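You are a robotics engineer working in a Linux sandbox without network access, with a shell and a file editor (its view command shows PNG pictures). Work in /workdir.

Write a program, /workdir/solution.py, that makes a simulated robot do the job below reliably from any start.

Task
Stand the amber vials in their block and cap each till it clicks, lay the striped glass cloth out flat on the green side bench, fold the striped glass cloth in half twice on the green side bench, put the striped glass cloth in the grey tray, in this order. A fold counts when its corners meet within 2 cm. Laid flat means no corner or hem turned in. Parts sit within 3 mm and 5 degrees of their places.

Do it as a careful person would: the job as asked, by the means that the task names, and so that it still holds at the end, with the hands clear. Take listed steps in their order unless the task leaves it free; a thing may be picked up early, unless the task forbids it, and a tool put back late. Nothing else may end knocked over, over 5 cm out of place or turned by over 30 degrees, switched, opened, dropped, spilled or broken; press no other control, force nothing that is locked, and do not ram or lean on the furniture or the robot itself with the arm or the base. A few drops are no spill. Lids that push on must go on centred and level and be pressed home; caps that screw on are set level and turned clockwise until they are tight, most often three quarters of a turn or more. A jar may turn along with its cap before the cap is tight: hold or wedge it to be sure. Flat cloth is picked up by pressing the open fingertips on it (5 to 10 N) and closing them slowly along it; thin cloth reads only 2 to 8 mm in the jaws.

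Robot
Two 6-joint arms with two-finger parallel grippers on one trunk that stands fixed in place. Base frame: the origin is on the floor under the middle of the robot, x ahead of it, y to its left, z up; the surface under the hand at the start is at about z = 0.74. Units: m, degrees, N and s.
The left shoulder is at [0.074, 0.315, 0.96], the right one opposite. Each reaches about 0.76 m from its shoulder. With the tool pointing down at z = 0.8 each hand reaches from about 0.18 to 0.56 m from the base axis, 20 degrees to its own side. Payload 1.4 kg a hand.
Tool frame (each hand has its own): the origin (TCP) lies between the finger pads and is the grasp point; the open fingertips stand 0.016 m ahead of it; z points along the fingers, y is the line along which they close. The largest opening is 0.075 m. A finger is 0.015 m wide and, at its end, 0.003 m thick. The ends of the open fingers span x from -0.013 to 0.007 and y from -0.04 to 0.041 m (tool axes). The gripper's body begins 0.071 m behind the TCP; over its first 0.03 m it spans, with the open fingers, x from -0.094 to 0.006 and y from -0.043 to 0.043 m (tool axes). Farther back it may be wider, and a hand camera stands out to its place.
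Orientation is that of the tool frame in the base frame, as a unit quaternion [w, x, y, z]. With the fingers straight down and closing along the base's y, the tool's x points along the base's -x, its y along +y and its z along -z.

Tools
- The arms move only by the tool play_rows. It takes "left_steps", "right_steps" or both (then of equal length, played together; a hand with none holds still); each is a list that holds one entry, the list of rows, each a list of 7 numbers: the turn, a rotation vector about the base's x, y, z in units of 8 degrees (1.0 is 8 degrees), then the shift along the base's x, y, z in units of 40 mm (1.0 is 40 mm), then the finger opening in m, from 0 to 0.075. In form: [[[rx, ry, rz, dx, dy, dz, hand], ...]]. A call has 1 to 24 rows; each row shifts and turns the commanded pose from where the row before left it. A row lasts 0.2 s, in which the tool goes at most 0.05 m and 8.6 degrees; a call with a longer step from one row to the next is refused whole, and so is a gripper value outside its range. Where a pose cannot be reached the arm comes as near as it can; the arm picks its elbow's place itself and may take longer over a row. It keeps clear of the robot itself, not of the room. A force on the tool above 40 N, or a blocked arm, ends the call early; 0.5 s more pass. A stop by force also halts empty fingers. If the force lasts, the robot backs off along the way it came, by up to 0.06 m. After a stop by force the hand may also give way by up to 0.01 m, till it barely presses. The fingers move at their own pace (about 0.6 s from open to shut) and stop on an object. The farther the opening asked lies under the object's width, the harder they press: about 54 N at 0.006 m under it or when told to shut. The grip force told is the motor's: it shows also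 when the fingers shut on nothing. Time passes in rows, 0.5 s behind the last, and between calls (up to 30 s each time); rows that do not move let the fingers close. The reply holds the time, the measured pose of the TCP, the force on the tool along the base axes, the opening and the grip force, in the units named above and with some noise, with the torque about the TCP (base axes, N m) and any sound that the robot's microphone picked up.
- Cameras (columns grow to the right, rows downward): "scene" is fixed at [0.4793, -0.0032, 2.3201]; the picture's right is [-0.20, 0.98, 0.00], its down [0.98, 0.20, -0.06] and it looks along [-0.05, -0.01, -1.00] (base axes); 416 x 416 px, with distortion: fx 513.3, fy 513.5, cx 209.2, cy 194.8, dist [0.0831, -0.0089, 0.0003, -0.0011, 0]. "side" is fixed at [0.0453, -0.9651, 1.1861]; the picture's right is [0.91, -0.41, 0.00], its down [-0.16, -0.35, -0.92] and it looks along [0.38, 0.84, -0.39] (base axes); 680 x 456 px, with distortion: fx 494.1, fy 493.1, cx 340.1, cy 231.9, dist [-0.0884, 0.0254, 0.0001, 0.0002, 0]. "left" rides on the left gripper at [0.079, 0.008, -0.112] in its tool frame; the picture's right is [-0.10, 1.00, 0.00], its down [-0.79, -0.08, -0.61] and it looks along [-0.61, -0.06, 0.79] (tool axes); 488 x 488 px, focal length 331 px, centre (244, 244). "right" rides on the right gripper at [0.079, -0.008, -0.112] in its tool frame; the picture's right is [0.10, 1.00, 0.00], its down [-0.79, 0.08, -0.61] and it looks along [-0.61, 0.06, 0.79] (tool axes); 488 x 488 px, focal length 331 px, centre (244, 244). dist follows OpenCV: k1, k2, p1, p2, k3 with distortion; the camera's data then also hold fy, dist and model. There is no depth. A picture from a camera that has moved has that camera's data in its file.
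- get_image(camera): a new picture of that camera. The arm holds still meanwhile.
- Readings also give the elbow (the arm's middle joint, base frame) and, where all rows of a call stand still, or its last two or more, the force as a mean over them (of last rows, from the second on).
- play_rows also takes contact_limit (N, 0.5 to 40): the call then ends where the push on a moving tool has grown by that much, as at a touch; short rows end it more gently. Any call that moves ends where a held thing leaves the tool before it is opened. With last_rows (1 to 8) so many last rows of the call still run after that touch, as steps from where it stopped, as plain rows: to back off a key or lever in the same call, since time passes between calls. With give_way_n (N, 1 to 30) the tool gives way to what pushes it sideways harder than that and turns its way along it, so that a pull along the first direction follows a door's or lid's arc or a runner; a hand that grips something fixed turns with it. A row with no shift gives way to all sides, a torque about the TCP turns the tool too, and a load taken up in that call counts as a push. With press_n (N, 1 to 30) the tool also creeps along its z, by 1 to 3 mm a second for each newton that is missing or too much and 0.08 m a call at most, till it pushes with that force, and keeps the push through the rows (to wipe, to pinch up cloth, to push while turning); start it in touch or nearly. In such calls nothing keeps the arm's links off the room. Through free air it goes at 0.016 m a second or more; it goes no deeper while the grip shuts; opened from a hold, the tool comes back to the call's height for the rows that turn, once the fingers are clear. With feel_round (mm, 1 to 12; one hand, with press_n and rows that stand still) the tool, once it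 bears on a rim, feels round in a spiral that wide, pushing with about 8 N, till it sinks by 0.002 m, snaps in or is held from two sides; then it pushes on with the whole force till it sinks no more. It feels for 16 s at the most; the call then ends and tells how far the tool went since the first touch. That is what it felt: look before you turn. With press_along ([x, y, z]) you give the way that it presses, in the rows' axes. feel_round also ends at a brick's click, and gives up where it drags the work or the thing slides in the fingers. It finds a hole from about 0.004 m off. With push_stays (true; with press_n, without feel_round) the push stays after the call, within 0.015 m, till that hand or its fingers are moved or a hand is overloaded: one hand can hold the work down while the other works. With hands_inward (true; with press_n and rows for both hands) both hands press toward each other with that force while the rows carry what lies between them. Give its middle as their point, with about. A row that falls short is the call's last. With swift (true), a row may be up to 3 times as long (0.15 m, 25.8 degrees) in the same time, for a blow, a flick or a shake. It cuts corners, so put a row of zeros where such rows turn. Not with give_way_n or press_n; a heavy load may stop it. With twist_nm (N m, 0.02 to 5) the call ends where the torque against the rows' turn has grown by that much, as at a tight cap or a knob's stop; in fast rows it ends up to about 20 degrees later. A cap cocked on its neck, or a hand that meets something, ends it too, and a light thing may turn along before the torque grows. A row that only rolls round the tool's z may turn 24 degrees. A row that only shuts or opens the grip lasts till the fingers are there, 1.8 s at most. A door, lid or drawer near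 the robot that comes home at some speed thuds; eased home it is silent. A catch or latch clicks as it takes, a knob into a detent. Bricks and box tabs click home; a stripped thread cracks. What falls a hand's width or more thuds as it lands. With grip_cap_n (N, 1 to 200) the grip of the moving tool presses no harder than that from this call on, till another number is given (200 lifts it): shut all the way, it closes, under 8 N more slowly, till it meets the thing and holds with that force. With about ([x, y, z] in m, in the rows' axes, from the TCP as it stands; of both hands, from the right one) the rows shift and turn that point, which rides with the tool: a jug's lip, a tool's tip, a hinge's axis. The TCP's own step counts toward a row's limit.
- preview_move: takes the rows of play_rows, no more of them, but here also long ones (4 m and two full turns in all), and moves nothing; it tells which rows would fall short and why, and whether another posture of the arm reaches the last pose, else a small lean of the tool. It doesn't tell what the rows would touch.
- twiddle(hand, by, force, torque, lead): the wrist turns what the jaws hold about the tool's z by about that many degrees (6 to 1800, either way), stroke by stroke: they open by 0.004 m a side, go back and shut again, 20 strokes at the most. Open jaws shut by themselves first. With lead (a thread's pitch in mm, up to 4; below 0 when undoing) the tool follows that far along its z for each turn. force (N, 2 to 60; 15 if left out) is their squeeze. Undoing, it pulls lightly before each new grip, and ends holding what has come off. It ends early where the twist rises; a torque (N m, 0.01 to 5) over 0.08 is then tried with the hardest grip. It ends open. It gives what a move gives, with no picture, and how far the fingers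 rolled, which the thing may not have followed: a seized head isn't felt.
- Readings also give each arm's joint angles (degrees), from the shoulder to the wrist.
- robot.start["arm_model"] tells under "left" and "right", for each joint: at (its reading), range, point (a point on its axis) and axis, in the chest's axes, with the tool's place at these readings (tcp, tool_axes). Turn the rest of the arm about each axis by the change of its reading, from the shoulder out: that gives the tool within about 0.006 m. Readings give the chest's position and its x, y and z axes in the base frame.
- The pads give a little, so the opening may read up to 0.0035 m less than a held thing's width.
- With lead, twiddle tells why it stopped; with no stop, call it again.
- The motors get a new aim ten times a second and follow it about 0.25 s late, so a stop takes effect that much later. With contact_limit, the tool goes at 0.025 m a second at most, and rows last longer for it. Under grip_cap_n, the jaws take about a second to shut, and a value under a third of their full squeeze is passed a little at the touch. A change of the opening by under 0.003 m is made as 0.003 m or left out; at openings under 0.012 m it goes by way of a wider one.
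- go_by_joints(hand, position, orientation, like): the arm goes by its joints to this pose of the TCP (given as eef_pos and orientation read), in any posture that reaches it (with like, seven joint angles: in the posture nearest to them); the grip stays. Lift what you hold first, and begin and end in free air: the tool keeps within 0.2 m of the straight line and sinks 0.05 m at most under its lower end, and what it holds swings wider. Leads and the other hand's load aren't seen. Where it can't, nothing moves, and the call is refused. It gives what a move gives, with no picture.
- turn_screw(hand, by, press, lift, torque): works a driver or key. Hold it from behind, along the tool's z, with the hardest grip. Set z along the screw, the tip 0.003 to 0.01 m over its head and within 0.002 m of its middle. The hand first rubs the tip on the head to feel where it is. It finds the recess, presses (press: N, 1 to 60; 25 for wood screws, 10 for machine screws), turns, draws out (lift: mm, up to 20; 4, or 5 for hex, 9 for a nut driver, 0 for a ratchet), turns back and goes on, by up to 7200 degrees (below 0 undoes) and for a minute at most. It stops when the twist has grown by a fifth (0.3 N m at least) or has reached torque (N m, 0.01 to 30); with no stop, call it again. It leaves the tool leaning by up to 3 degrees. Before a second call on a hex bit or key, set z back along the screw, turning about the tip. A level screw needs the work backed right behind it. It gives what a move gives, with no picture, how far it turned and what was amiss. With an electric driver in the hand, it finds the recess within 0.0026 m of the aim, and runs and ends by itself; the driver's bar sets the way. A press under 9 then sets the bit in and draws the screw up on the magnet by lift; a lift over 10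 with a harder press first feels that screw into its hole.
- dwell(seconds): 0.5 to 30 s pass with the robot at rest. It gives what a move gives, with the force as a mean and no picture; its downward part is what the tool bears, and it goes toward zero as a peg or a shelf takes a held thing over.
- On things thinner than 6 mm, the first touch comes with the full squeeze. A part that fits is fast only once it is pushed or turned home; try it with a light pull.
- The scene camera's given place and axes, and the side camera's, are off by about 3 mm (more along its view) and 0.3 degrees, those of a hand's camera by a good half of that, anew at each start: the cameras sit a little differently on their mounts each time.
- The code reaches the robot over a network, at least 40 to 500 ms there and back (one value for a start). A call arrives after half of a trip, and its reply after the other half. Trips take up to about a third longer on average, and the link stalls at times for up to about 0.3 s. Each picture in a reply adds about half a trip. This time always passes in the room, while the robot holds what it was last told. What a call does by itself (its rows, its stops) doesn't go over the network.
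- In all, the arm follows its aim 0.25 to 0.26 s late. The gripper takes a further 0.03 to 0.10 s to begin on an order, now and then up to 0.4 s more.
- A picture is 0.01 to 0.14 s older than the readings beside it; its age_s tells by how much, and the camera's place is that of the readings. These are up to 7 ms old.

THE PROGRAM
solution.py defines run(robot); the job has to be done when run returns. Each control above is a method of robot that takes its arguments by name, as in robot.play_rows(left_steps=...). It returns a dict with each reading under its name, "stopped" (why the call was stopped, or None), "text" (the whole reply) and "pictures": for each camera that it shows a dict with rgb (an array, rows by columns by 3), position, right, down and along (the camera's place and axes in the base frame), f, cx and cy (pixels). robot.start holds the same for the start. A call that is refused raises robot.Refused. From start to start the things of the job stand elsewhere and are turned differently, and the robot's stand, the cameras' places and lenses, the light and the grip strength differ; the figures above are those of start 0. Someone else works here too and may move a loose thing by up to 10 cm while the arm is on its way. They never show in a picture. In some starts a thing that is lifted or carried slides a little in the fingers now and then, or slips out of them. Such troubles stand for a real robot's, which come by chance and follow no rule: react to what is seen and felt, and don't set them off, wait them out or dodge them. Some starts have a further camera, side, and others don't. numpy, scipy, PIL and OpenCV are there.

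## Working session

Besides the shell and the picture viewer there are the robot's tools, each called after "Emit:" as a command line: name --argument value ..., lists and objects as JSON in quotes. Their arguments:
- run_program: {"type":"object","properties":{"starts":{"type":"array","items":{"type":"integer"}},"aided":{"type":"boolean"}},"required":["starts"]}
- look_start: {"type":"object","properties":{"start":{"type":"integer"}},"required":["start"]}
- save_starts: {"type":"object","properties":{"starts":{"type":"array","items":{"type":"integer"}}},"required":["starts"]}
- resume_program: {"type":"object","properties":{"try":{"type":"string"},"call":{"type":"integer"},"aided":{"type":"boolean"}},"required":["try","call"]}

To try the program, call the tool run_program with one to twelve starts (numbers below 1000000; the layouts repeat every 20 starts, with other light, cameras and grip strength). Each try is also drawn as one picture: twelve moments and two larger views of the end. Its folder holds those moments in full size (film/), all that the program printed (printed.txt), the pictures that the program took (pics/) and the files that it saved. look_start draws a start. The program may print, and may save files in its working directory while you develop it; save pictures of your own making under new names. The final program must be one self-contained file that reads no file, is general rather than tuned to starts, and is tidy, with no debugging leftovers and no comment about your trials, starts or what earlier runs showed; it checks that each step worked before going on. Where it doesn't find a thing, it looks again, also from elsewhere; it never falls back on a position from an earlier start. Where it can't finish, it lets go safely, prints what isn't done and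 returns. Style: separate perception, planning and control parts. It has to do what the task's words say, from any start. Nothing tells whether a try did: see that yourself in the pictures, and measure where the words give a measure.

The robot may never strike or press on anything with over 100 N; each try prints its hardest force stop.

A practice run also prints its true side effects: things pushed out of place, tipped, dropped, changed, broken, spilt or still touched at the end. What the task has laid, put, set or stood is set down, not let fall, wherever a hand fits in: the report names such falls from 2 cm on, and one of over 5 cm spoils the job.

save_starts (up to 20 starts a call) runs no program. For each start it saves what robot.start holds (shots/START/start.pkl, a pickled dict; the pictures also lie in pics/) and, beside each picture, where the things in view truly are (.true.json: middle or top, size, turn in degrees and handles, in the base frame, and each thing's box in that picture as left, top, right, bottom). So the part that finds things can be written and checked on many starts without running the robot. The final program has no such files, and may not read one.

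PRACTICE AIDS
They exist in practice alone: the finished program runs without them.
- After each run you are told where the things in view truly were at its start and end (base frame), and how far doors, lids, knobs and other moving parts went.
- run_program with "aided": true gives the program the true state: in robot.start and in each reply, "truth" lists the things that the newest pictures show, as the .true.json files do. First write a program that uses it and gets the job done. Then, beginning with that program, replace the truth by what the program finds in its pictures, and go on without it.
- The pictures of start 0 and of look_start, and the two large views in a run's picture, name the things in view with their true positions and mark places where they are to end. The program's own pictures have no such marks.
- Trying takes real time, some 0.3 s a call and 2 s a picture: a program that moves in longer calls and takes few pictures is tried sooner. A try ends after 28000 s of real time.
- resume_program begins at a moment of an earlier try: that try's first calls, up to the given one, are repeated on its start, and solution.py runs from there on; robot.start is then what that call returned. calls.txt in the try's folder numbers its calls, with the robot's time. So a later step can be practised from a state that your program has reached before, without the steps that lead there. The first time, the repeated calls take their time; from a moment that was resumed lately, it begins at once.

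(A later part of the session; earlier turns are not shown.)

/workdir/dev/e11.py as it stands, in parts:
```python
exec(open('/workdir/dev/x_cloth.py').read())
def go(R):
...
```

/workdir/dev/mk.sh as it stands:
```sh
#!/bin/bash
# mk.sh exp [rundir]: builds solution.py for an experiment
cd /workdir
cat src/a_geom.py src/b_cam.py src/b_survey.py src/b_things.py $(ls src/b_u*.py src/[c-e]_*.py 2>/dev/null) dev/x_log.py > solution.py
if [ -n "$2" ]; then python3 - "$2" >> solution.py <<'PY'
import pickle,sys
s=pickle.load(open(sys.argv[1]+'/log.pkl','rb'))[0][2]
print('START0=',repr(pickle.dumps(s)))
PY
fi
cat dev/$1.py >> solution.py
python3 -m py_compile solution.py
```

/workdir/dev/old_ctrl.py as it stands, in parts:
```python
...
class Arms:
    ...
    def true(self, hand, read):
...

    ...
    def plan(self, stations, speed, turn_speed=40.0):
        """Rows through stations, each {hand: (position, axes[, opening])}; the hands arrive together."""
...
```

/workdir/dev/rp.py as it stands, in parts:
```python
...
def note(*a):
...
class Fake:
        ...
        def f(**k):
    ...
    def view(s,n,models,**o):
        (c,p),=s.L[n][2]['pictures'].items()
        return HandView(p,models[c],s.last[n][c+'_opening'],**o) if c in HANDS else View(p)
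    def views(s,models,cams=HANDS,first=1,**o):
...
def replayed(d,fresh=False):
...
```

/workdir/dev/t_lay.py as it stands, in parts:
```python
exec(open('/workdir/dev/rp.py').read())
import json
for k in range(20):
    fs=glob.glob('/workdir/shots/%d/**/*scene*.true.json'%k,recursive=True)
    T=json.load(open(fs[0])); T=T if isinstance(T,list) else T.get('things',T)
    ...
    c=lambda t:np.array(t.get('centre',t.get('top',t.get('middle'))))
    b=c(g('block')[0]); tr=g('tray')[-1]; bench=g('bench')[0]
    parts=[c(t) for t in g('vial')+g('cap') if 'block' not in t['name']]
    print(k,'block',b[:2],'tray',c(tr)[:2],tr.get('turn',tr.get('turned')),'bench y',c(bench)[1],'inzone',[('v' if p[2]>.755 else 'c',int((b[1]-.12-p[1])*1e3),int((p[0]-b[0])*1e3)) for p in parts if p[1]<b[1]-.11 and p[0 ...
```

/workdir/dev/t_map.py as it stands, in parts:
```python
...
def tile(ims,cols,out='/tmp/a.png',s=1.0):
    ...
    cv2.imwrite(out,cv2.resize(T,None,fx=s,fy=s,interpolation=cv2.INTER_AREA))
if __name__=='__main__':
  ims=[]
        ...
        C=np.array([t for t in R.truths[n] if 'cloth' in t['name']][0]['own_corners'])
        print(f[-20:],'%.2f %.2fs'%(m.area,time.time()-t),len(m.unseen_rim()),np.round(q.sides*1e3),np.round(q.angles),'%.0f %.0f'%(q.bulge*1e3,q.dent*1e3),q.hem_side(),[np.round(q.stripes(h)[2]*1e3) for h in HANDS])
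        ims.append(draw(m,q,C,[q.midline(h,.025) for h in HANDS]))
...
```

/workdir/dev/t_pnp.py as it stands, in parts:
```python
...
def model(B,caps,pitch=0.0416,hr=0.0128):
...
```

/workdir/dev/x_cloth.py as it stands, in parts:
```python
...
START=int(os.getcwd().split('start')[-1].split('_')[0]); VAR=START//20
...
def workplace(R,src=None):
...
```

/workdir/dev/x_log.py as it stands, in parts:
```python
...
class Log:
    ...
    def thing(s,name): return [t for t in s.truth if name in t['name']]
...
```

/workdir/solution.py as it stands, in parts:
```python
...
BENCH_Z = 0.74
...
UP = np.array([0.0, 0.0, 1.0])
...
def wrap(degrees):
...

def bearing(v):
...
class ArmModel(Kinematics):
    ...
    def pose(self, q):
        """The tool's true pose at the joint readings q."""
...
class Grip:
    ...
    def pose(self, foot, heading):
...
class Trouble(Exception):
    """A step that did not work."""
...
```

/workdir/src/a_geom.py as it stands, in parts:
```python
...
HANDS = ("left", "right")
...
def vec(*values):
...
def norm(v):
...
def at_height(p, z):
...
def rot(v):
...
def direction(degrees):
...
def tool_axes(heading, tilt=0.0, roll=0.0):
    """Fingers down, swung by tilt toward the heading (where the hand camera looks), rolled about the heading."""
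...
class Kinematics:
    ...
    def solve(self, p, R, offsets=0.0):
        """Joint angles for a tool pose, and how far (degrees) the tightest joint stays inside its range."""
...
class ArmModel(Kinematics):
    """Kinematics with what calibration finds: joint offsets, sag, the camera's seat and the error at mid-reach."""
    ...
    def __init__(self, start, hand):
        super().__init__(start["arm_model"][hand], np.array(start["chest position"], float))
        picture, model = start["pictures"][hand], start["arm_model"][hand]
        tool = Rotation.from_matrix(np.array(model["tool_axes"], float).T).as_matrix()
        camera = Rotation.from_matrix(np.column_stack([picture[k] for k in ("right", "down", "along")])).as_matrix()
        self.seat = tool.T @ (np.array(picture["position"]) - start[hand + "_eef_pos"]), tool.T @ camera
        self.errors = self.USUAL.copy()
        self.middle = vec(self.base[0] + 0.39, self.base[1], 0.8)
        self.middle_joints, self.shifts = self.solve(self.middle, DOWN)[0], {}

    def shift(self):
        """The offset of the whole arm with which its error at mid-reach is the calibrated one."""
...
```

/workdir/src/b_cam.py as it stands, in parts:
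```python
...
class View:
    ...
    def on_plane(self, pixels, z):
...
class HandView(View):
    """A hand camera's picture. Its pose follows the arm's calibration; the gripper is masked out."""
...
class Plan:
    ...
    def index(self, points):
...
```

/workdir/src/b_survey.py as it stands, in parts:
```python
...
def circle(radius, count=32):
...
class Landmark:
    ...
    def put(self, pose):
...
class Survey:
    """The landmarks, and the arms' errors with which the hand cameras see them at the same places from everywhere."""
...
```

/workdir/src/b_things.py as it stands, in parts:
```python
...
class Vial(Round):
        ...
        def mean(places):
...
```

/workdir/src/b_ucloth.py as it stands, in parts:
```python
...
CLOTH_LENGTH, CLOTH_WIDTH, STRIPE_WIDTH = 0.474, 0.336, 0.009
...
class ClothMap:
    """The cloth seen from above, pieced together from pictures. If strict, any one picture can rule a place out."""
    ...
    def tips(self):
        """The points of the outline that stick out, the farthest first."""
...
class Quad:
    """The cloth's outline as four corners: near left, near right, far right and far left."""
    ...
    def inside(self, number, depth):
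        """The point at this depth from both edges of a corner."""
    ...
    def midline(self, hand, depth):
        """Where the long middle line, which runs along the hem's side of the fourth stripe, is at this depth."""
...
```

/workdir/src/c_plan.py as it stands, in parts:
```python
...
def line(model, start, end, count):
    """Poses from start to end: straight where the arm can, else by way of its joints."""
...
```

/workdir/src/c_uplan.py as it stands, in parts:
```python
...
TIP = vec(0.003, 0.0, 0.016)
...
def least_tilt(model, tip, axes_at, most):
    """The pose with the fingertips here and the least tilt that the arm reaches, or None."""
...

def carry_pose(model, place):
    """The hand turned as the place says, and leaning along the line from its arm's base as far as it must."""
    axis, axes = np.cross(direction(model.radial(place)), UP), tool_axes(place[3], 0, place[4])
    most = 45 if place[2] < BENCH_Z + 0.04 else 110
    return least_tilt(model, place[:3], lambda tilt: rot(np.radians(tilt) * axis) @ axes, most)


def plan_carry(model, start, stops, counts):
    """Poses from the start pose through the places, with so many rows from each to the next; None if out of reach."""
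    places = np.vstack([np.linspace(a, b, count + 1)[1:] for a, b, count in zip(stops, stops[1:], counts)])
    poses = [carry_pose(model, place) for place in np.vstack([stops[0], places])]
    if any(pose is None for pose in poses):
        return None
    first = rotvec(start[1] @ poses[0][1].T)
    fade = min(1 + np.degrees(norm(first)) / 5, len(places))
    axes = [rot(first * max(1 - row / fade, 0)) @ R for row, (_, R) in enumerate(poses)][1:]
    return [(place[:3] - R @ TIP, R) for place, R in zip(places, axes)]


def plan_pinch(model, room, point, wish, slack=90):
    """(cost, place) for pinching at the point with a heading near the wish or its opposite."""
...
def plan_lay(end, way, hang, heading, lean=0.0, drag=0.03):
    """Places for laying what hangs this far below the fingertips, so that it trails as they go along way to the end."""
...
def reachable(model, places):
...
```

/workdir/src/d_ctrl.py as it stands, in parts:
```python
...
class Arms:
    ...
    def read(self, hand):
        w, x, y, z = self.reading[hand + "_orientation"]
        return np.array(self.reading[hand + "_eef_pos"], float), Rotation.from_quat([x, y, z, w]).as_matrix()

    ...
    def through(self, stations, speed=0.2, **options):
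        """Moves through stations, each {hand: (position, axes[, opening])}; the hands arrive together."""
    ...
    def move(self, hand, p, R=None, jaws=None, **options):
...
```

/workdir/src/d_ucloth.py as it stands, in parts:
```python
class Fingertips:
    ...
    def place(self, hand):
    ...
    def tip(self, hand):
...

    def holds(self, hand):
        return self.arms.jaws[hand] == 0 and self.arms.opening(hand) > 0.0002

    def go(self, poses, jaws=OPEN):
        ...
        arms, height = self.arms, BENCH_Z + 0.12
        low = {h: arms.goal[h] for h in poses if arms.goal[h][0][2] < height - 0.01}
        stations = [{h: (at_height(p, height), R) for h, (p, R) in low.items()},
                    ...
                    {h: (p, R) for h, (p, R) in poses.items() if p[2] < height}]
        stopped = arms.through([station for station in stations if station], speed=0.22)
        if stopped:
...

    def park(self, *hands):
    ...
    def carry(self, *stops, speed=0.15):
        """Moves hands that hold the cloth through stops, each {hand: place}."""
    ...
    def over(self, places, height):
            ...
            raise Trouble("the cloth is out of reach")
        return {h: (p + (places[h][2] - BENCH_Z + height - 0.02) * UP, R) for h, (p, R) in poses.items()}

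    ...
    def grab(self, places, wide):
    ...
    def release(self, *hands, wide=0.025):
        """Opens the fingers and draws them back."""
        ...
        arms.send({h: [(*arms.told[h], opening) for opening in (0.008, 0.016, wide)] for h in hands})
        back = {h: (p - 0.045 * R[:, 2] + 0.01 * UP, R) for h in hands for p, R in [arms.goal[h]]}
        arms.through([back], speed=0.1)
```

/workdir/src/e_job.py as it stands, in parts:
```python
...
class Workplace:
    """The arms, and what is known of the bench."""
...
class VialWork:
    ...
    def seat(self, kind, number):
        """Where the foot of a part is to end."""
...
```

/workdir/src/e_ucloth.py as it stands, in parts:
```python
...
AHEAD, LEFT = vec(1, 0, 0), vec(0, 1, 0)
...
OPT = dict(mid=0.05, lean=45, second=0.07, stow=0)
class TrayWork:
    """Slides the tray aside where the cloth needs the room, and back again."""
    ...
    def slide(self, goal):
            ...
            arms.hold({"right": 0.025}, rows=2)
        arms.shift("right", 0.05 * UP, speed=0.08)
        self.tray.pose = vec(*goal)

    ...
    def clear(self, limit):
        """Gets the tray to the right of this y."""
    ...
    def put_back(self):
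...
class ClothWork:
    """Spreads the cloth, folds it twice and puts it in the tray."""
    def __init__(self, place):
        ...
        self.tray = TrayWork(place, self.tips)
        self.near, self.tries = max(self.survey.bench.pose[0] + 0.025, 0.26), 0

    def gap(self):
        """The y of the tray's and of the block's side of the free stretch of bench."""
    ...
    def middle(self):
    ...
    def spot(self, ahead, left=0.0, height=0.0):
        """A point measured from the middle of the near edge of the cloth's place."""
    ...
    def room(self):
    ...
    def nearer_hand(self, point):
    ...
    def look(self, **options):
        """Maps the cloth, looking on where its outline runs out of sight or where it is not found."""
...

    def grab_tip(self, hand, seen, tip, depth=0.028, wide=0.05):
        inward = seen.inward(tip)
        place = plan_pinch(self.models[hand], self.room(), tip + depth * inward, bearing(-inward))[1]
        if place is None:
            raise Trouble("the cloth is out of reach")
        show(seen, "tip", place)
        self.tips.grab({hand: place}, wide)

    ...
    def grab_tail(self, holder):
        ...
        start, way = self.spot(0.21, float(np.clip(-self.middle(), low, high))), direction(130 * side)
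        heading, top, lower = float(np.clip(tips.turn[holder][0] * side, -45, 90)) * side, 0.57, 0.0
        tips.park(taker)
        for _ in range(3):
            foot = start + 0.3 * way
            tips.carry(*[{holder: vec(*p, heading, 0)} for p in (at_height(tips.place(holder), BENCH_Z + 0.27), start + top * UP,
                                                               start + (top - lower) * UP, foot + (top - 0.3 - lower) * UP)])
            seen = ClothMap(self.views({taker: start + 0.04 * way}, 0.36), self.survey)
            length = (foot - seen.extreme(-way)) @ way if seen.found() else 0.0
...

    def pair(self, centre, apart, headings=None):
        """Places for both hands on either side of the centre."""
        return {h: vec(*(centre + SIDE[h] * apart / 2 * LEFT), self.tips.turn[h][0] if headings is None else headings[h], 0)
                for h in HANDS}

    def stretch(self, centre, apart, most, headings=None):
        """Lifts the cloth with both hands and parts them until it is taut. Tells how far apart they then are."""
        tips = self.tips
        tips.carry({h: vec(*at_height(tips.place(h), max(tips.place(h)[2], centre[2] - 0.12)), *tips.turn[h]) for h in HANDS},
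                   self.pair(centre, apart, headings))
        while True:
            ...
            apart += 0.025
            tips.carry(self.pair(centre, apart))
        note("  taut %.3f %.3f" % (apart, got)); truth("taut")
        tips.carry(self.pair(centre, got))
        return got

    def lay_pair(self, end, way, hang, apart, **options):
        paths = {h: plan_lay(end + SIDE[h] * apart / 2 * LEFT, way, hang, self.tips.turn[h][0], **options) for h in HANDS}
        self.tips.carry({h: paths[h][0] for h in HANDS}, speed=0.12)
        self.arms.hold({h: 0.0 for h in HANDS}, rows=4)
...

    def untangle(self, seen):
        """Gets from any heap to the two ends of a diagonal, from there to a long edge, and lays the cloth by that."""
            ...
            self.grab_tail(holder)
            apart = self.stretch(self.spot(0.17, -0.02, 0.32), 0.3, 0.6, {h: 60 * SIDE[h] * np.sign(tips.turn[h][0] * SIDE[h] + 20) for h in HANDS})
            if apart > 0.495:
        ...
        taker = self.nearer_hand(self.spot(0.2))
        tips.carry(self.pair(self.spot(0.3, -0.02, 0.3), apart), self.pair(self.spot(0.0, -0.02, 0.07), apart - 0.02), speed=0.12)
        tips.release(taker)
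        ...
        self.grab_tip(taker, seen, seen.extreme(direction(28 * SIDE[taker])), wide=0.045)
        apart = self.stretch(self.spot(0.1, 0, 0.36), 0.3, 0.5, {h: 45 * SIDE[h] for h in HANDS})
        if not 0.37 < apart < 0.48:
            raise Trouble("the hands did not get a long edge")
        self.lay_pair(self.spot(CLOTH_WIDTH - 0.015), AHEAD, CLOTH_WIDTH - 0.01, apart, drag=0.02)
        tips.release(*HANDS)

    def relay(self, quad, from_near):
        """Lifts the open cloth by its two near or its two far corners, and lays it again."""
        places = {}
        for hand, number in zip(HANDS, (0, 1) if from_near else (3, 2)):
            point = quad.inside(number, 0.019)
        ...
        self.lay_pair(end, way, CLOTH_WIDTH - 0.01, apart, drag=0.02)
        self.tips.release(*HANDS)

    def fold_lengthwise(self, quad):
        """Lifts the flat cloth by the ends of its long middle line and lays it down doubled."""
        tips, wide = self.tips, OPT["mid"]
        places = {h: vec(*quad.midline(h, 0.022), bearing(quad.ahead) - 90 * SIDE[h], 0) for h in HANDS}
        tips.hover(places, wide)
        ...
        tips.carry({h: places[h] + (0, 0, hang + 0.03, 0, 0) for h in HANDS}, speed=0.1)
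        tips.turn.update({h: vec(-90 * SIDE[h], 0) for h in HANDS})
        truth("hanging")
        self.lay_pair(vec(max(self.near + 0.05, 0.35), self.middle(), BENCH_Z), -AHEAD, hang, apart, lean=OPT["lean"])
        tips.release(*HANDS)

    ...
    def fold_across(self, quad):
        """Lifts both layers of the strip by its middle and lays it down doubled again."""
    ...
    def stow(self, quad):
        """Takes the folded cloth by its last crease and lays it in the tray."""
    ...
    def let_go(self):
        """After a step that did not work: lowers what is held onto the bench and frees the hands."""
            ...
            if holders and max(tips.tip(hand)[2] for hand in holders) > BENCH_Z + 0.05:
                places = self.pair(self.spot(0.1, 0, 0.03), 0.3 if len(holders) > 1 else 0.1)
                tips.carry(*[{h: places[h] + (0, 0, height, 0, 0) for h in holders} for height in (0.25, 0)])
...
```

```bash
cd /workdir; sed -i "s/; bench=g('bench')\[0\]//; s/,'bench y',c(bench)\[1\]//" dev/t_lay.py; python3 dev/t_lay.py
```

```text
0 block [0.442 0.38 ] tray [ 0.472 -0.409] None inzone [('v', 62, -153), ('c', 93, 54), ('c', -7, -126), ('c', 63, -49)]
1 block [0.442 0.38 ] tray [ 0.496 -0.39 ] None inzone [('c', 64, 4)]
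2 block [0.392 0.38 ] tray [ 0.461 -0.309] None inzone [('v', 62, 146), ('c', 2, 49)]
3 block [0.442 0.18 ] tray [ 0.476 -0.535] None inzone [('v', 39, 151), ('v', 5, 15)]
4 block [0.442 0.33 ] tray [ 0.43 -0.48] None inzone [('v', 20, 142), ('c', 16, -20), ('c', -3, -89)]
5 block [0.342 0.28 ] tray [ 0.391 -0.409] None inzone [('c', 59, 146), ('c', 38, -26)]
6 block [0.492 0.28 ] tray [ 0.511 -0.412] None inzone [('v', 0, 109), ('c', 48, -8), ('c', 38, 160)]
7 block [0.392 0.23 ] tray [ 0.432 -0.514] None inzone [('v', 44, 149), ('v', 37, 77)]
8 block [0.392 0.53 ] tray [ 0.455 -0.147] None inzone [('v', 103, -91), ('c', 97, 11)]
9 block [0.392 0.23 ] tray [ 0.505 -0.545] None inzone []
10 block [0.392 0.63 ] tray [ 0.52 -0.15] None inzone [('c', 114, 2)]
11 block [0.442 0.28 ] tray [ 0.462 -0.444] None inzone [('c', 116, -39), ('c', 56, 20), ('c', 39, 166)]
12 block [0.392 0.33 ] tray [ 0.493 -0.378] None inzone [('v', 39, 77), ('c', 147, 105)]
13 block [0.492 0.13 ] tray [ 0.621 -0.606] None inzone [('v', 112, -143), ('c', 22, -141)]
14 block [0.392 0.38 ] tray [ 0.495 -0.328] None inzone [('c', 120, 194), ('c', 148, 110), ('c', -4, 82)]
15 block [0.442 0.38 ] tray [ 0.465 -0.414] None inzone [('v', 145, 123), ('v', 33, -72), ('v', 69, 104), ('c', 13, 73)]
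16 block [0.442 0.48 ] tray [ 0.527 -0.203] None inzone [('v', 81, -123), ('c', 75, -55)]
17 block [0.442 0.48 ] tray [ 0.529 -0.265] None inzone [('v', 127, 0), ('v', 81, -68), ('c', 20, -126), ('c', 16, 26)]
18 block [0.492 0.38 ] tray [ 0.558 -0.298] None inzone []
19 block [0.442 0.38 ] tray [ 0.558 -0.405] None inzone [('v', 110, 136), ('v', 118, 59), ('v', 70, 21)]
```

```bash
cd /workdir; cat >> dev/x_log.py <<'EOF'
def cloth_truth():
    c=_R[0].thing('cloth') if _R[0].truth else []
    return (np.array(c[0]['own_corners']),c[0]) if c else (None,None)
def tell(tag):
    C,c=cloth_truth()
    if C is None: return note('T',tag,'#',_R[0].n)
    d=lambda i,j:int(norm(C[i]-C[j])*1e3)
    note('T',tag,'#',_R[0].n,'t',_R[0].log[-1][2].get('t'),str(np.round(C*1e3).astype(int).tolist()).replace(' ',''),c['lies_open'],'top',c['top_z'],'d01,32,03,12,02,13',d(0,1),d(3,2),d(0,3),d(1,2),d(0,2),d(1,3))
def truth(tag,cam='side'):
    R=_R[0]
    if not R.truth: return
    for k in {cam,'side'}:
        if k in R.start['pictures']: cv2.imwrite('s%03d_%s_%s.png'%(R.n,tag.split()[0],k),R.get_image(camera=k)['pictures'][k]['rgb'][:,:,::-1])
    if 'side' not in R.start['pictures']: R.get_image(camera='scene')
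    tell(tag)
def show(m,tag,place=None):
    im=np.dstack([m.cover*200*(m.red<.25)]*2+[m.cover*200]).astype(np.uint8); im[~m.known]=(90,40,0); im[m.known&(m.cover<.1)]=(40,70,40)
    im=cv2.resize(im,None,fx=2,fy=2,interpolation=cv2.INTER_NEAREST); f=lambda P:tuple(((m.plan.index(P)[::-1]+.5)*2).astype(int).tolist())
    C,c=cloth_truth()
    for p in ([] if C is None else C): cv2.circle(im,f(p),3,(0,255,255),-1)
    if place is not None: cv2.line(im,f(place[:3]+.025*direction(place[3]+90)),f(place[:3]-.025*direction(place[3]+90)),(255,0,255),2)
    j=f(m.cells.mean(0))[0] if len(m.cells) else 600; cv2.imwrite('m%03d_%s.png'%(_R[0].n,tag),im[:500,max(j-310,0):j+310]); tell(tag)
EOF
cat >> src/b_ucloth.py <<'EOF'

    def is_open(self):
        """Whether most of the cloth lies open, its long side from left to right."""
        return self.seen.area > 0.72 and min(self.sides[::2]) > 0.36 and max(self.sides[1::2]) < 0.40

    def flaws(self):
        """For each corner, by how many tolerances the open cloth's outline there differs from that of a flat one."""
        short = np.abs(self.sides - np.tile((CLOTH_LENGTH, CLOTH_WIDTH), 2)) / np.tile((0.03, 0.02), 2)
        return np.max([(self.angles - 90) / 22, short, np.roll(short, 1)], axis=0)

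    def is_flat(self):
        return self.seen.area > 0.92 and self.flaws().max() < 1 and self.bulge < 0.02 and self.dent < 0.025
EOF
cat > dev/e12.py <<'EOF'
exec(open('/workdir/dev/x_cloth.py').read())
def go(R):
    W=workplace(R); C=ClothWork(W); k=START//20
    OPT.update(mid=(.05,.04,.06)[k%3],second=(.07,.06)[k%2],stow=k%4,lean=(45,45,30)[k%3]); note(OPT)
    C.tray.clear(C.gap()[1]-CLOTH_LENGTH-.075); note('gap',C.gap(),C.middle())
    folded=-1; near=True; passes=0
    while W.arms.reading['t']<620:
        try:
            seen,views=C.look(); q=Quad(seen)
            note('Q %.2f'%seen.area,np.round(q.sides*1e3),np.round(q.angles),'%.0f %.0f'%(q.bulge*1e3,q.dent*1e3),q.is_open(),q.is_flat(),len(views))
            if q.is_flat() or q.is_open() and passes>=3 and seen.area>.9: C.fold_lengthwise(q); folded=1
            elif folded==1 and .4<seen.area<.6: C.fold_across(q); folded=2
            elif folded==2 and seen.area<.35:
                C.tray.put_back(); C.stow(q); break
            elif q.is_open(): passes+=1; C.relay(q,near); near=not near
            else: near=True; C.untangle(ClothMap(views,W.survey,strict=True))
        except Trouble as t:
            note('TROUBLE',t); C.let_go()
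    C.tips.park('left'); V=C.views({'right':at_height(W.survey.tray.pose,.744)},.36); show(ClothMap(V,W.survey,.748,with_tray=True),'end'); truth('end','right')
EOF
dev/mk.sh e12; python3 - <<'EOF'
# reach check of the planned paths on nominal layouts
exec(open('/workdir/dev/rp.py').read())
W,R=replayed('/workdir/runs/016_start4'); M=W.models
for near,yc in ((.24,-.1),(.14,-.08),(.29,.02),(.19,.27),(.19,.17),(.29,-.23),(.24,.12)):
    x0=max(near+.025,.26); out=[]
    for h in HANDS:
        s=SIDE[h]
        for name,end,way,hang,hd,o in (('away',vec(x0+.32,yc+s*.215,.74),AHEAD,.326,45*s,dict(drag=.02)),('to',vec(x0+.02,yc+s*.215,.74),-AHEAD,.326,-45*s,dict(drag=.02)),('f1',vec(max(x0+.05,.35),yc+s*.215,.74),-AHEAD,.143,-90*s,dict(lean=45)),('f2',vec(max(x0+.03,.33),max(yc-.1,-.1),.74),-AHEAD,.2,-90*s,dict(lean=45))):
            p=plan_lay(end,way,hang,hd,**o); out.append((h[0],name,reachable(M[h],p), None if carry_pose(M[h],p[-1]) is None else np.round(carry_pose(M[h],p[-1])[1][:,2],2).tolist()))
    print(near,yc,[o for o in out if not o[2] or o[1][0]=='f'])
print(np.degrees(M['left'].limits).T)
EOF
```

```text
0.24 -0.1 [('l', 'f1', True, [0.71, 0.0, -0.71]), ('l', 'f2', True, [0.71, 0.0, -0.71]), ('r', 'f1', True, [0.71, -0.0, -0.71]), ('r', 'f2', True, [0.71, -0.0, -0.71])]
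0.14 -0.08 [('l', 'f1', True, [0.71, 0.0, -0.71]), ('l', 'f2', True, [0.71, 0.0, -0.71]), ('r', 'f1', True, [0.71, -0.0, -0.71]), ('r', 'f2', True, [0.71, -0.0, -0.71])]
0.29 0.02 [('l', 'f1', True, [0.71, 0.0, -0.71]), ('l', 'f2', True, [0.71, 0.0, -0.71]), ('r', 'f1', True, [0.71, -0.0, -0.71]), ('r', 'f2', True, [0.71, -0.0, -0.71])]
0.19 0.27 [('l', 'f1', False, None), ('l', 'f2', True, [0.71, 0.0, -0.71]), ('r', 'f1', True, [0.71, -0.0, -0.71]), ('r', 'f2', True, [0.71, -0.0, -0.71])]
0.19 0.17 [('l', 'f1', True, [0.7, -0.0, -0.71]), ('l', 'f2', True, [0.71, 0.0, -0.71]), ('r', 'f1', True, [0.71, -0.0, -0.71]), ('r', 'f2', True, [0.71, -0.0, -0.71])]
0.29 -0.23 [('l', 'f1', True, [0.71, 0.0, -0.71]), ('l', 'f2', True, [0.71, 0.0, -0.71]), ('r', 'f1', True, [0.71, -0.0, -0.71]), ('r', 'f2', True, [0.71, -0.0, -0.71])]
0.24 0.12 [('l', 'f1', True, [0.68, -0.0, -0.73]), ('l', 'f2', True, [0.71, 0.0, -0.71]), ('r', 'f1', True, [0.71, -0.0, -0.71]), ('r', 'f2', True, [0.71, -0.0, -0.71])]
[[-148.  -88.    2.  -88.    2. -118.]
 [ 173.  118.  175.   88.  178.  118.]]
```

```bash
cd /workdir; python3 - <<'EOF'
s=open('src/e_ucloth.py').read()
def rep(a,b):
    global s
    assert s.count(a)==1,(s.count(a),a); s=s.replace(a,b)
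rep('''        self.near, self.tries = max(self.survey.bench.pose[0] + 0.025, 0.26), 0
''','''        self.near, self.tries = max(self.survey.bench.pose[0] + 0.025, 0.26), 0
        self.lie = {hand: 0.0 for hand in HANDS}
''')
rep('''    def grab_tip(self, hand, seen, tip, depth=0.028, wide=0.05):
        inward = seen.inward(tip)
        place = plan_pinch(self.models[hand], self.room(), tip + depth * inward, bearing(-inward))[1]
        if place is None:
            raise Trouble("the cloth is out of reach")
''','''    def pinch_place(self, hand, point, outward, **options):
        """Plans a pinch that closes across the outward direction, and notes how the cloth will lie in the hand."""
        place = plan_pinch(self.models[hand], self.room(), point, outward, **options)[1]
        if place is None:
            raise Trouble("the cloth is out of reach")
        self.lie[hand] = outward - place[3]
        return place

    def holding(self, hand, point, outward):
        """The place at which the held part of the cloth points as nearly this way as the wrist allows."""
        radial = self.models[hand].radial(point)
        return vec(*point, radial + np.clip(wrap(outward - self.lie[hand] - radial), -100, 100), 0)

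    def grab_tip(self, hand, seen, tip, depth=0.028, wide=0.05):
        inward = seen.inward(tip)
        place = self.pinch_place(hand, tip + depth * inward, bearing(-inward))
''')
rep('''        heading, top, lower = float(np.clip(tips.turn[holder][0] * side, -45, 90)) * side, 0.57, 0.0
''','''        heading, top, lower = self.models[holder].radial(start), 0.57, 0.0
''')
rep('''            tips.carry(*[{holder: vec(*p, heading, 0)} for p in (at_height(tips.place(holder), BENCH_Z + 0.27), start + top * UP,
                                                               start + (top - lower) * UP, foot + (top - 0.3 - lower) * UP)])
''','''            path = start + top * UP, start + (top - lower) * UP, foot + (top - 0.3 - lower) * UP
            tips.carry(tips.raised([holder], 0.27), *[{holder: vec(*p, heading, 0)} for p in path])
''')
rep('''    def pair(self, centre, apart, headings=None):
        """Places for both hands on either side of the centre."""
        return {h: vec(*(centre + SIDE[h] * apart / 2 * LEFT), self.tips.turn[h][0] if headings is None else headings[h], 0)
                for h in HANDS}

    def stretch(self, centre, apart, most, headings=None):''','''    def pair(self, centre, apart, outward):
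        """Places for both hands on either side of the centre, with the left one's cloth pointing outward this way."""
        return {h: self.holding(h, centre + SIDE[h] * apart / 2 * LEFT, SIDE[h] * outward) for h in HANDS}

    def stretch(self, centre, apart, most, outward):''')
rep('''        tips.carry({h: vec(*at_height(tips.place(h), max(tips.place(h)[2], centre[2] - 0.12)), *tips.turn[h]) for h in HANDS},
                   self.pair(centre, apart, headings))''','''        tips.carry(tips.raised(HANDS, 0.2), self.pair(centre, apart, outward))''')
rep("tips.carry(self.pair(centre, apart))","tips.carry(self.pair(centre, apart, outward))")
rep("tips.carry(self.pair(centre, got))","tips.carry(self.pair(centre, got, outward))")
rep('''    def lay_pair(self, end, way, hang, apart, **options):
        paths = {h: plan_lay(end + SIDE[h] * apart / 2 * LEFT, way, hang, self.tips.turn[h][0], **options) for h in HANDS}
''','''    def lay_pair(self, ends, way, hang, **options):
        paths = {h: plan_lay(end[:3], way, hang, end[3], **options) for h, end in ends.items()}
''')
rep("0.3, 0.6, {h: 60 * SIDE[h] * np.sign(tips.turn[h][0] * SIDE[h] + 20) for h in HANDS})","0.3, 0.6, 70)")
rep("self.pair(self.spot(0.3, -0.02, 0.3), apart), self.pair(self.spot(0.0, -0.02, 0.07), apart - 0.02)","self.pair(self.spot(0.3, -0.02, 0.3), apart, 70), self.pair(self.spot(0.0, -0.02, 0.07), apart - 0.02, 70)")
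rep("0.3, 0.5, {h: 45 * SIDE[h] for h in HANDS})","0.3, 0.5, 45)")
rep("self.lay_pair(self.spot(CLOTH_WIDTH - 0.015), AHEAD, CLOTH_WIDTH - 0.01, apart, drag=0.02)","self.lay_pair(self.pair(self.spot(CLOTH_WIDTH - 0.015), apart, 45), AHEAD, CLOTH_WIDTH - 0.01, drag=0.02)")
a=s.index("        places = {}\n        for hand, number in zip"); b=s.index("        self.tips.release(*HANDS)\n\n    def fold_lengthwise")
s=s[:a]+'''        numbers, outward, end, way = ((0, 1), 135, 0.02, -AHEAD) if from_near else ((3, 2), 45, CLOTH_WIDTH - 0.015, AHEAD)
        places = {h: self.pinch_place(h, quad.inside(number, 0.019), SIDE[h] * outward) for h, number in zip(HANDS, numbers)}
        self.tips.grab(places, 0.04)
        apart = self.stretch(self.spot(0.17, 0, 0.36), min(norm((places["left"] - places["right"])[:2]) - 0.03, 0.38), 0.5, outward)
        self.lay_pair(self.pair(self.spot(end), apart, outward), way, CLOTH_WIDTH - 0.01, drag=0.02)
'''+s[b:]
rep('''{h: vec(*quad.midline(h, 0.022), bearing(quad.ahead) - 90 * SIDE[h], 0) for h in HANDS}''','''{h: self.pinch_place(h, quad.midline(h, 0.022), bearing(-SIDE[h] * quad.left), slack=30) for h in HANDS}''')
rep('''        tips.turn.update({h: vec(-90 * SIDE[h], 0) for h in HANDS})
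''','')
rep('''self.lay_pair(vec(max(self.near + 0.05, 0.35), self.middle(), BENCH_Z), -AHEAD, hang, apart, lean=OPT["lean"])''','''self.lay_pair(self.pair(vec(max(self.near + 0.05, 0.35), self.middle(), BENCH_Z), apart, -90), -AHEAD, hang, lean=OPT["lean"])''')
rep("0.3 if len(holders) > 1 else 0.1)","0.3 if len(holders) > 1 else 0.1, 45)")
open('src/e_ucloth.py','w').write(s)
s=open('src/d_ucloth.py').read()
rep('''    def holds(self, hand):''','''    def raised(self, hands, height):
        """The hands' places, but at least this high over the bench."""
        return {h: np.maximum(self.place(h), (-np.inf, -np.inf, BENCH_Z + height, -np.inf, -np.inf)) for h in hands}

    def holds(self, hand):''')
open('src/d_ucloth.py','w').write(s)
EOF
dev/mk.sh e12; python3 -m pyflakes solution.py 2>/dev/null | head
```

```text
(no output)
```

```bash
cd /workdir; cat > dev/dry.py <<'EOF'
# kinematic dry run of the cloth primitives with a painted cloth
exec(open('/workdir/dev/rp.py').read())
import json,traceback
def truth(*a): pass
def show(*a): pass
CAL=pickle.load(open('/workdir/runs/016_start4/cal.pkl','rb'))
class Bot:
    class Refused(Exception): pass
    def __init__(s):
        s.start=CAL['start']; s.r=dict(s.start); s.r['t']=0; s.M={h:ArmModel(s.start,h) for h in HANDS}; s.poly=None; s.W=None; s.bad=[]; s.taut=.55
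    def play_rows(s,**k):
        r=s.r=dict(s.r,stopped=None,text='')
        for h in HANDS:
            if h+'_steps' not in k: continue
            w,x,y,z=r[h+'_orientation']; Rm=Rotation.from_quat([x,y,z,w]).as_matrix(); p=np.array(r[h+'_eef_pos'])
            for row in k[h+'_steps'][0]:
                p=p+np.array(row[3:6])*.04; Rm=rot(np.radians(np.array(row[:3])*8))@Rm
                if s.M[h].solve(p,Rm)[1]<-.3: s.bad.append((h,np.round(p,2).tolist(),round(s.M[h].solve(p,Rm)[1],1)))
            x,y,z,w=Rotation.from_matrix(Rm).as_quat(); r[h+'_orientation']=[w,x,y,z]; r[h+'_eef_pos']=p; r[h+'_opening']=max(row[6],.004)
        r['t']+=.2*len(next(v for n,v in k.items() if 'steps' in n)[0])+.8
        return r
    def go_by_joints(s,**k): return s.r
    def get_image(s,camera):
        A=s.W.arms; m=A.model[camera]; p,Rm=A.read(camera); ax=Rm@m.seat[1]
        pic=dict(rgb=np.full((488,488,3),(110,150,118),np.uint8),position=p+Rm@m.seat[0],right=ax[:,0],down=ax[:,1],along=ax[:,2],f=331,cx=244,cy=244)
        v=HandView(pic,m,.075); (c,sx,sy)=s.poly
        P=v.on_plane(np.stack(np.meshgrid(np.arange(488),np.arange(488)),-1),.742)-c; ins=(abs(P[...,0])<sx/2)&(abs(P[...,1])<sy/2)
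        pic['rgb'][ins]=(200,190,180); pic['rgb'][ins&((P[...,0]+sx/2)%.056<.009)]=(160,50,45)
        return dict(s.r,pictures={camera:pic})
def setup(k):
    T=json.load(open(glob.glob('/workdir/shots/%d/**/*scene*.true.json'%k,recursive=True)[0])); T=T if isinstance(T,list) else T.get('things',T)
    g=lambda n:[t for t in T if n in t['name']][-1]; c=lambda t:np.array(t.get('centre',t.get('top')))
    B=Bot(); W=B.W=Workplace(B); S=W.survey=Survey(W.models); b,t=g('block'),g('tray')
    turn=lambda t:np.radians(([v for n,v in t.items() if 'turn' in n or 'yaw' in n][0]+90+90)%180-90)
    S.bench.put((c(b)[0]-.2,0,0)); S.block.put((*c(b)[:2],turn(b))); S.tray.put((*c(t)[:2],turn(t))); S.ends=(c(t)[1]-.3,1)
    TrayWork.find=lambda s:None
    return B,W,ClothWork(W)
def attempt(B,name,f):
    B.bad=[]; t=B.r['t']
    try: f(); res=''
    except Trouble as e: res='TROUBLE %s'%e
    except Exception: res=traceback.format_exc()[-600:]
    return '%s %ds %s %s'%(name,B.r['t']-t,res,B.bad[:1] or '')
if __name__=='__main__':
  for k in [int(a) for a in sys.argv[1:]]:
    B,W,C=setup(k); out=[]
    def lookq(c,sx,sy): B.poly=(c,sx,sy); return Quad(C.look()[0])
    st=C.stretch
    def stretch(centre,apart,most,outward): w=.55 if most>.55 else .43; st(centre,w-.02,w-.03,outward); return w
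    C.stretch=stretch
    out.append(attempt(B,'tray',lambda:C.tray.clear(C.gap()[1]-CLOTH_LENGTH-.075)))
    out.append(attempt(B,'untangle',lambda:C.untangle(lookq(C.spot(.15),.18,.2).seen)))
    for n in (True,False): out.append(attempt(B,'relay',lambda:C.relay(lookq(C.spot(.168),.336,.474),n)))
    out.append(attempt(B,'f1',lambda:C.fold_lengthwise(lookq(C.spot(.168),.336,.474))))
    out.append(attempt(B,'f2',lambda:C.fold_across(lookq(at_height((.43,C.middle()),.74),.168,.474))))
    y=C.tips.place(C.nearer_hand(at_height((.43,C.middle()),.74)))[1]
    out.append(attempt(B,'stow',lambda:(lambda q:(C.tray.put_back(),C.stow(q)))(lookq(vec(.44,y,.74),.237,.168))))
    print(k,'mid %.2f'%C.middle(),'|'.join(out),flush=True)
EOF
(python3 dev/dry.py 4 10 13 5 > /tmp/o1 &  python3 dev/dry.py 8 9 18 3 >/tmp/o2; wait); cat /tmp/o1 /tmp/o2
```

```text
4 mid -0.04 tray 0s  |untangle 90s  |relay 33s  [('left', [0.58, 0.18, 0.86], -5.5)]|relay 32s  [('left', [0.57, 0.17, 0.86], -5.6)]|f1 28s  [('left', [0.58, 0.18, 0.86], np.float64(-5.7))]|f2 34s  |stow 39s  
10 mid 0.29 tray 13s  [('right', [0.56, -0.04, 0.86], -5.4)]|untangle 93s  [('right', [0.47, 0.17, 0.86], -5.6)]|relay 36s  [('left', [0.57, 0.47, 0.86], np.float64(-5.7))]|relay 35s  [('left', [0.56, 0.47, 0.86], -5.6)]|f1 30s  [('left', [0.57, 0.47, 0.86], -5.7)]|f2 35s  |stow 50s  [('right', [0.57, -0.04, 0.86], np.float64(-5.7))]
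13 mid -0.20 tray 14s  [('right', [0.65, -0.49, 0.86], -5.3)]|untangle 93s  [('left', [0.53, -0.14, 0.86], np.float64(-5.7))]|relay 35s  |relay 35s  [('left', [0.62, -0.01, 0.86], np.float64(-5.8))]|f1 30s  [('left', [0.47, -0.03, 0.88], -1.3)]|f2 35s  |stow 52s  [('right', [0.66, -0.49, 0.86], np.float64(-5.7))]
5 mid -0.03 tray 13s  |untangle 92s  [('left', [0.48, -0.0, 0.86], -5.2)]|relay 33s  [('left', [0.57, 0.14, 0.86], -5.5)]|relay 33s  [('left', [0.56, 0.14, 0.86], -5.6)]|f1 29s  [('left', [0.57, 0.14, 0.86], np.float64(-5.7))]|f2 35s  |stow 48s  
8 mid 0.21 tray 13s  [('right', [0.45, -0.03, 0.86], -5.4)]|untangle 90s  [('right', [0.47, 0.09, 0.86], -5.6)]|relay 33s  [('left', [0.57, 0.38, 0.86], -5.7)]|relay 33s  [('left', [0.56, 0.38, 0.86], -5.5)]|f1 29s  [('left', [0.57, 0.38, 0.86], -5.5)]|f2 35s  [('left', [0.31, 0.38, 0.84], -0.9)]|stow 46s  [('right', [0.46, -0.02, 0.86], np.float64(-5.7))]
9 mid -0.13 tray 0s  |untangle 91s  [('left', [0.42, -0.04, 0.92], -1.3)]|relay 33s  [('left', [0.57, 0.09, 0.86], -5.5)]|relay 33s  [('left', [0.56, 0.08, 0.86], np.float64(-5.7))]|f1 28s  [('left', [0.57, 0.09, 0.86], -3.5)]|f2 35s  |stow 39s  
18 mid 0.06 tray 13s  |untangle 92s  [('left', [0.52, 0.11, 0.88], -3.7)]|relay 33s  |relay 31s  [('left', [0.62, 0.24, 0.86], np.float64(-5.7))]|f1 28s  |f2 34s  |stow 48s  
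3 mid -0.14 tray 13s  |untangle 96s  [('left', [0.47, -0.1, 0.86], -5.4)]|relay 35s  [('right', [0.58, -0.4, 0.84], -0.5)]|relay 35s  [('left', [0.55, 0.03, 0.88], -1.4)]|f1 28s  [('right', [0.58, -0.4, 0.86], np.float64(-5.7))]|f2 35s  |stow 49s  
```

```bash
cd /workdir; python3 - <<'EOF'
def rep(a,b):
    global s
    assert s.count(a)==1,(s.count(a),a); s=s.replace(a,b)
s=open('src/c_uplan.py').read()
a=s.index('def carry_pose'); b=s.index('def plan_carry')
s=s[:a]+'''def leaning(model, tip, axes):
    """The hand with these axes, but leaning along the line from its arm's base as far as it must."""
    axis = np.cross(direction(model.radial(tip)), UP)
    return least_tilt(model, tip, lambda tilt: rot(np.radians(tilt) * axis) @ axes, 45 if tip[2] < BENCH_Z + 0.04 else 110)


def carry_pose(model, place):
    return leaning(model, place[:3], tool_axes(place[3], 0, place[4]))


def moved(model, pose, by):
    """The pose shifted by so much, leaning if it must."""
    p, R = pose
    return leaning(model, p + R @ TIP + by, R) or (p + by, R)


'''+s[b:]
open('src/c_uplan.py','w').write(s)
s=open('src/d_ucloth.py').read()
a=s.index('        low = {h: arms.goal[h] for h in poses'); b=s.index('        stopped = arms.through([station for')
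s=s[:a]+'''
        def high(hand, pose):
            return pose if pose[0][2] > height - 0.01 else moved(arms.model[hand], pose, (height - pose[0][2]) * UP)

        stations = [{h: high(h, arms.goal[h]) for h in poses if arms.goal[h][0][2] <= height - 0.01},
                    {h: (*high(h, pose), jaws) for h, pose in poses.items()},
                    {h: pose for h, pose in poses.items() if pose[0][2] <= height - 0.01}]
'''+s[b:]
rep('''        return {h: (p + (places[h][2] - BENCH_Z + height - 0.02) * UP, R) for h, (p, R) in poses.items()}''',
'''        rises = {h: (places[h][2] - BENCH_Z + height - 0.02) * UP for h in places}
        return {h: (p + rises[h], R) if height < 0.021 else moved(self.arms.model[h], (p, R), rises[h]) for h, (p, R) in poses.items()}''')
rep('''{h: (p - 0.045 * R[:, 2] + 0.01 * UP, R) for h in hands for p, R in [arms.goal[h]]}''','''{h: moved(arms.model[h], arms.goal[h], 0.01 * UP - 0.045 * arms.goal[h][1][:, 2]) for h in hands}''')
open('src/d_ucloth.py','w').write(s)
s=open('src/e_ucloth.py').read()
rep('''        arms.shift("right", 0.05 * UP, speed=0.08)''','''        arms.move("right", *moved(self.model, arms.goal["right"], 0.05 * UP), speed=0.08)''')
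open('src/e_ucloth.py','w').write(s)
EOF
(python3 dev/dry.py 4 10 13 5 > /tmp/o1 &  python3 dev/dry.py 8 9 18 3 >/tmp/o2; wait); cat /tmp/o1 /tmp/o2; dev/mk.sh e12
```

```text
4 mid -0.04 tray 0s  |untangle 90s  |relay 33s  |relay 32s  |f1 28s  |f2 34s  |stow 39s  
10 mid 0.29 tray 13s  |untangle 93s  |relay 36s  |relay 35s  |f1 30s  |f2 35s  |stow 50s  
13 mid -0.20 tray 14s  |untangle 93s  |relay 35s  |relay 33s  |f1 31s  |f2 35s  |stow 52s  
5 mid -0.03 tray 13s  |untangle 92s  |relay 33s  |relay 31s  |f1 30s  |f2 35s  |stow 48s  
8 mid 0.21 tray 13s  |untangle 92s  |relay 35s  |relay 33s  |f1 31s  |f2 35s  |stow 46s  
9 mid -0.13 tray 0s  |untangle 91s  |relay 33s  |relay 33s  |f1 29s  |f2 35s  |stow 39s  
18 mid 0.06 tray 13s  |untangle 90s  |relay 33s  |relay 33s  |f1 30s  |f2 34s  |stow 48s  
3 mid -0.14 tray 13s  |untangle 96s  |relay 35s  |relay 33s  |f1 30s  |f2 35s  |stow 49s  
```

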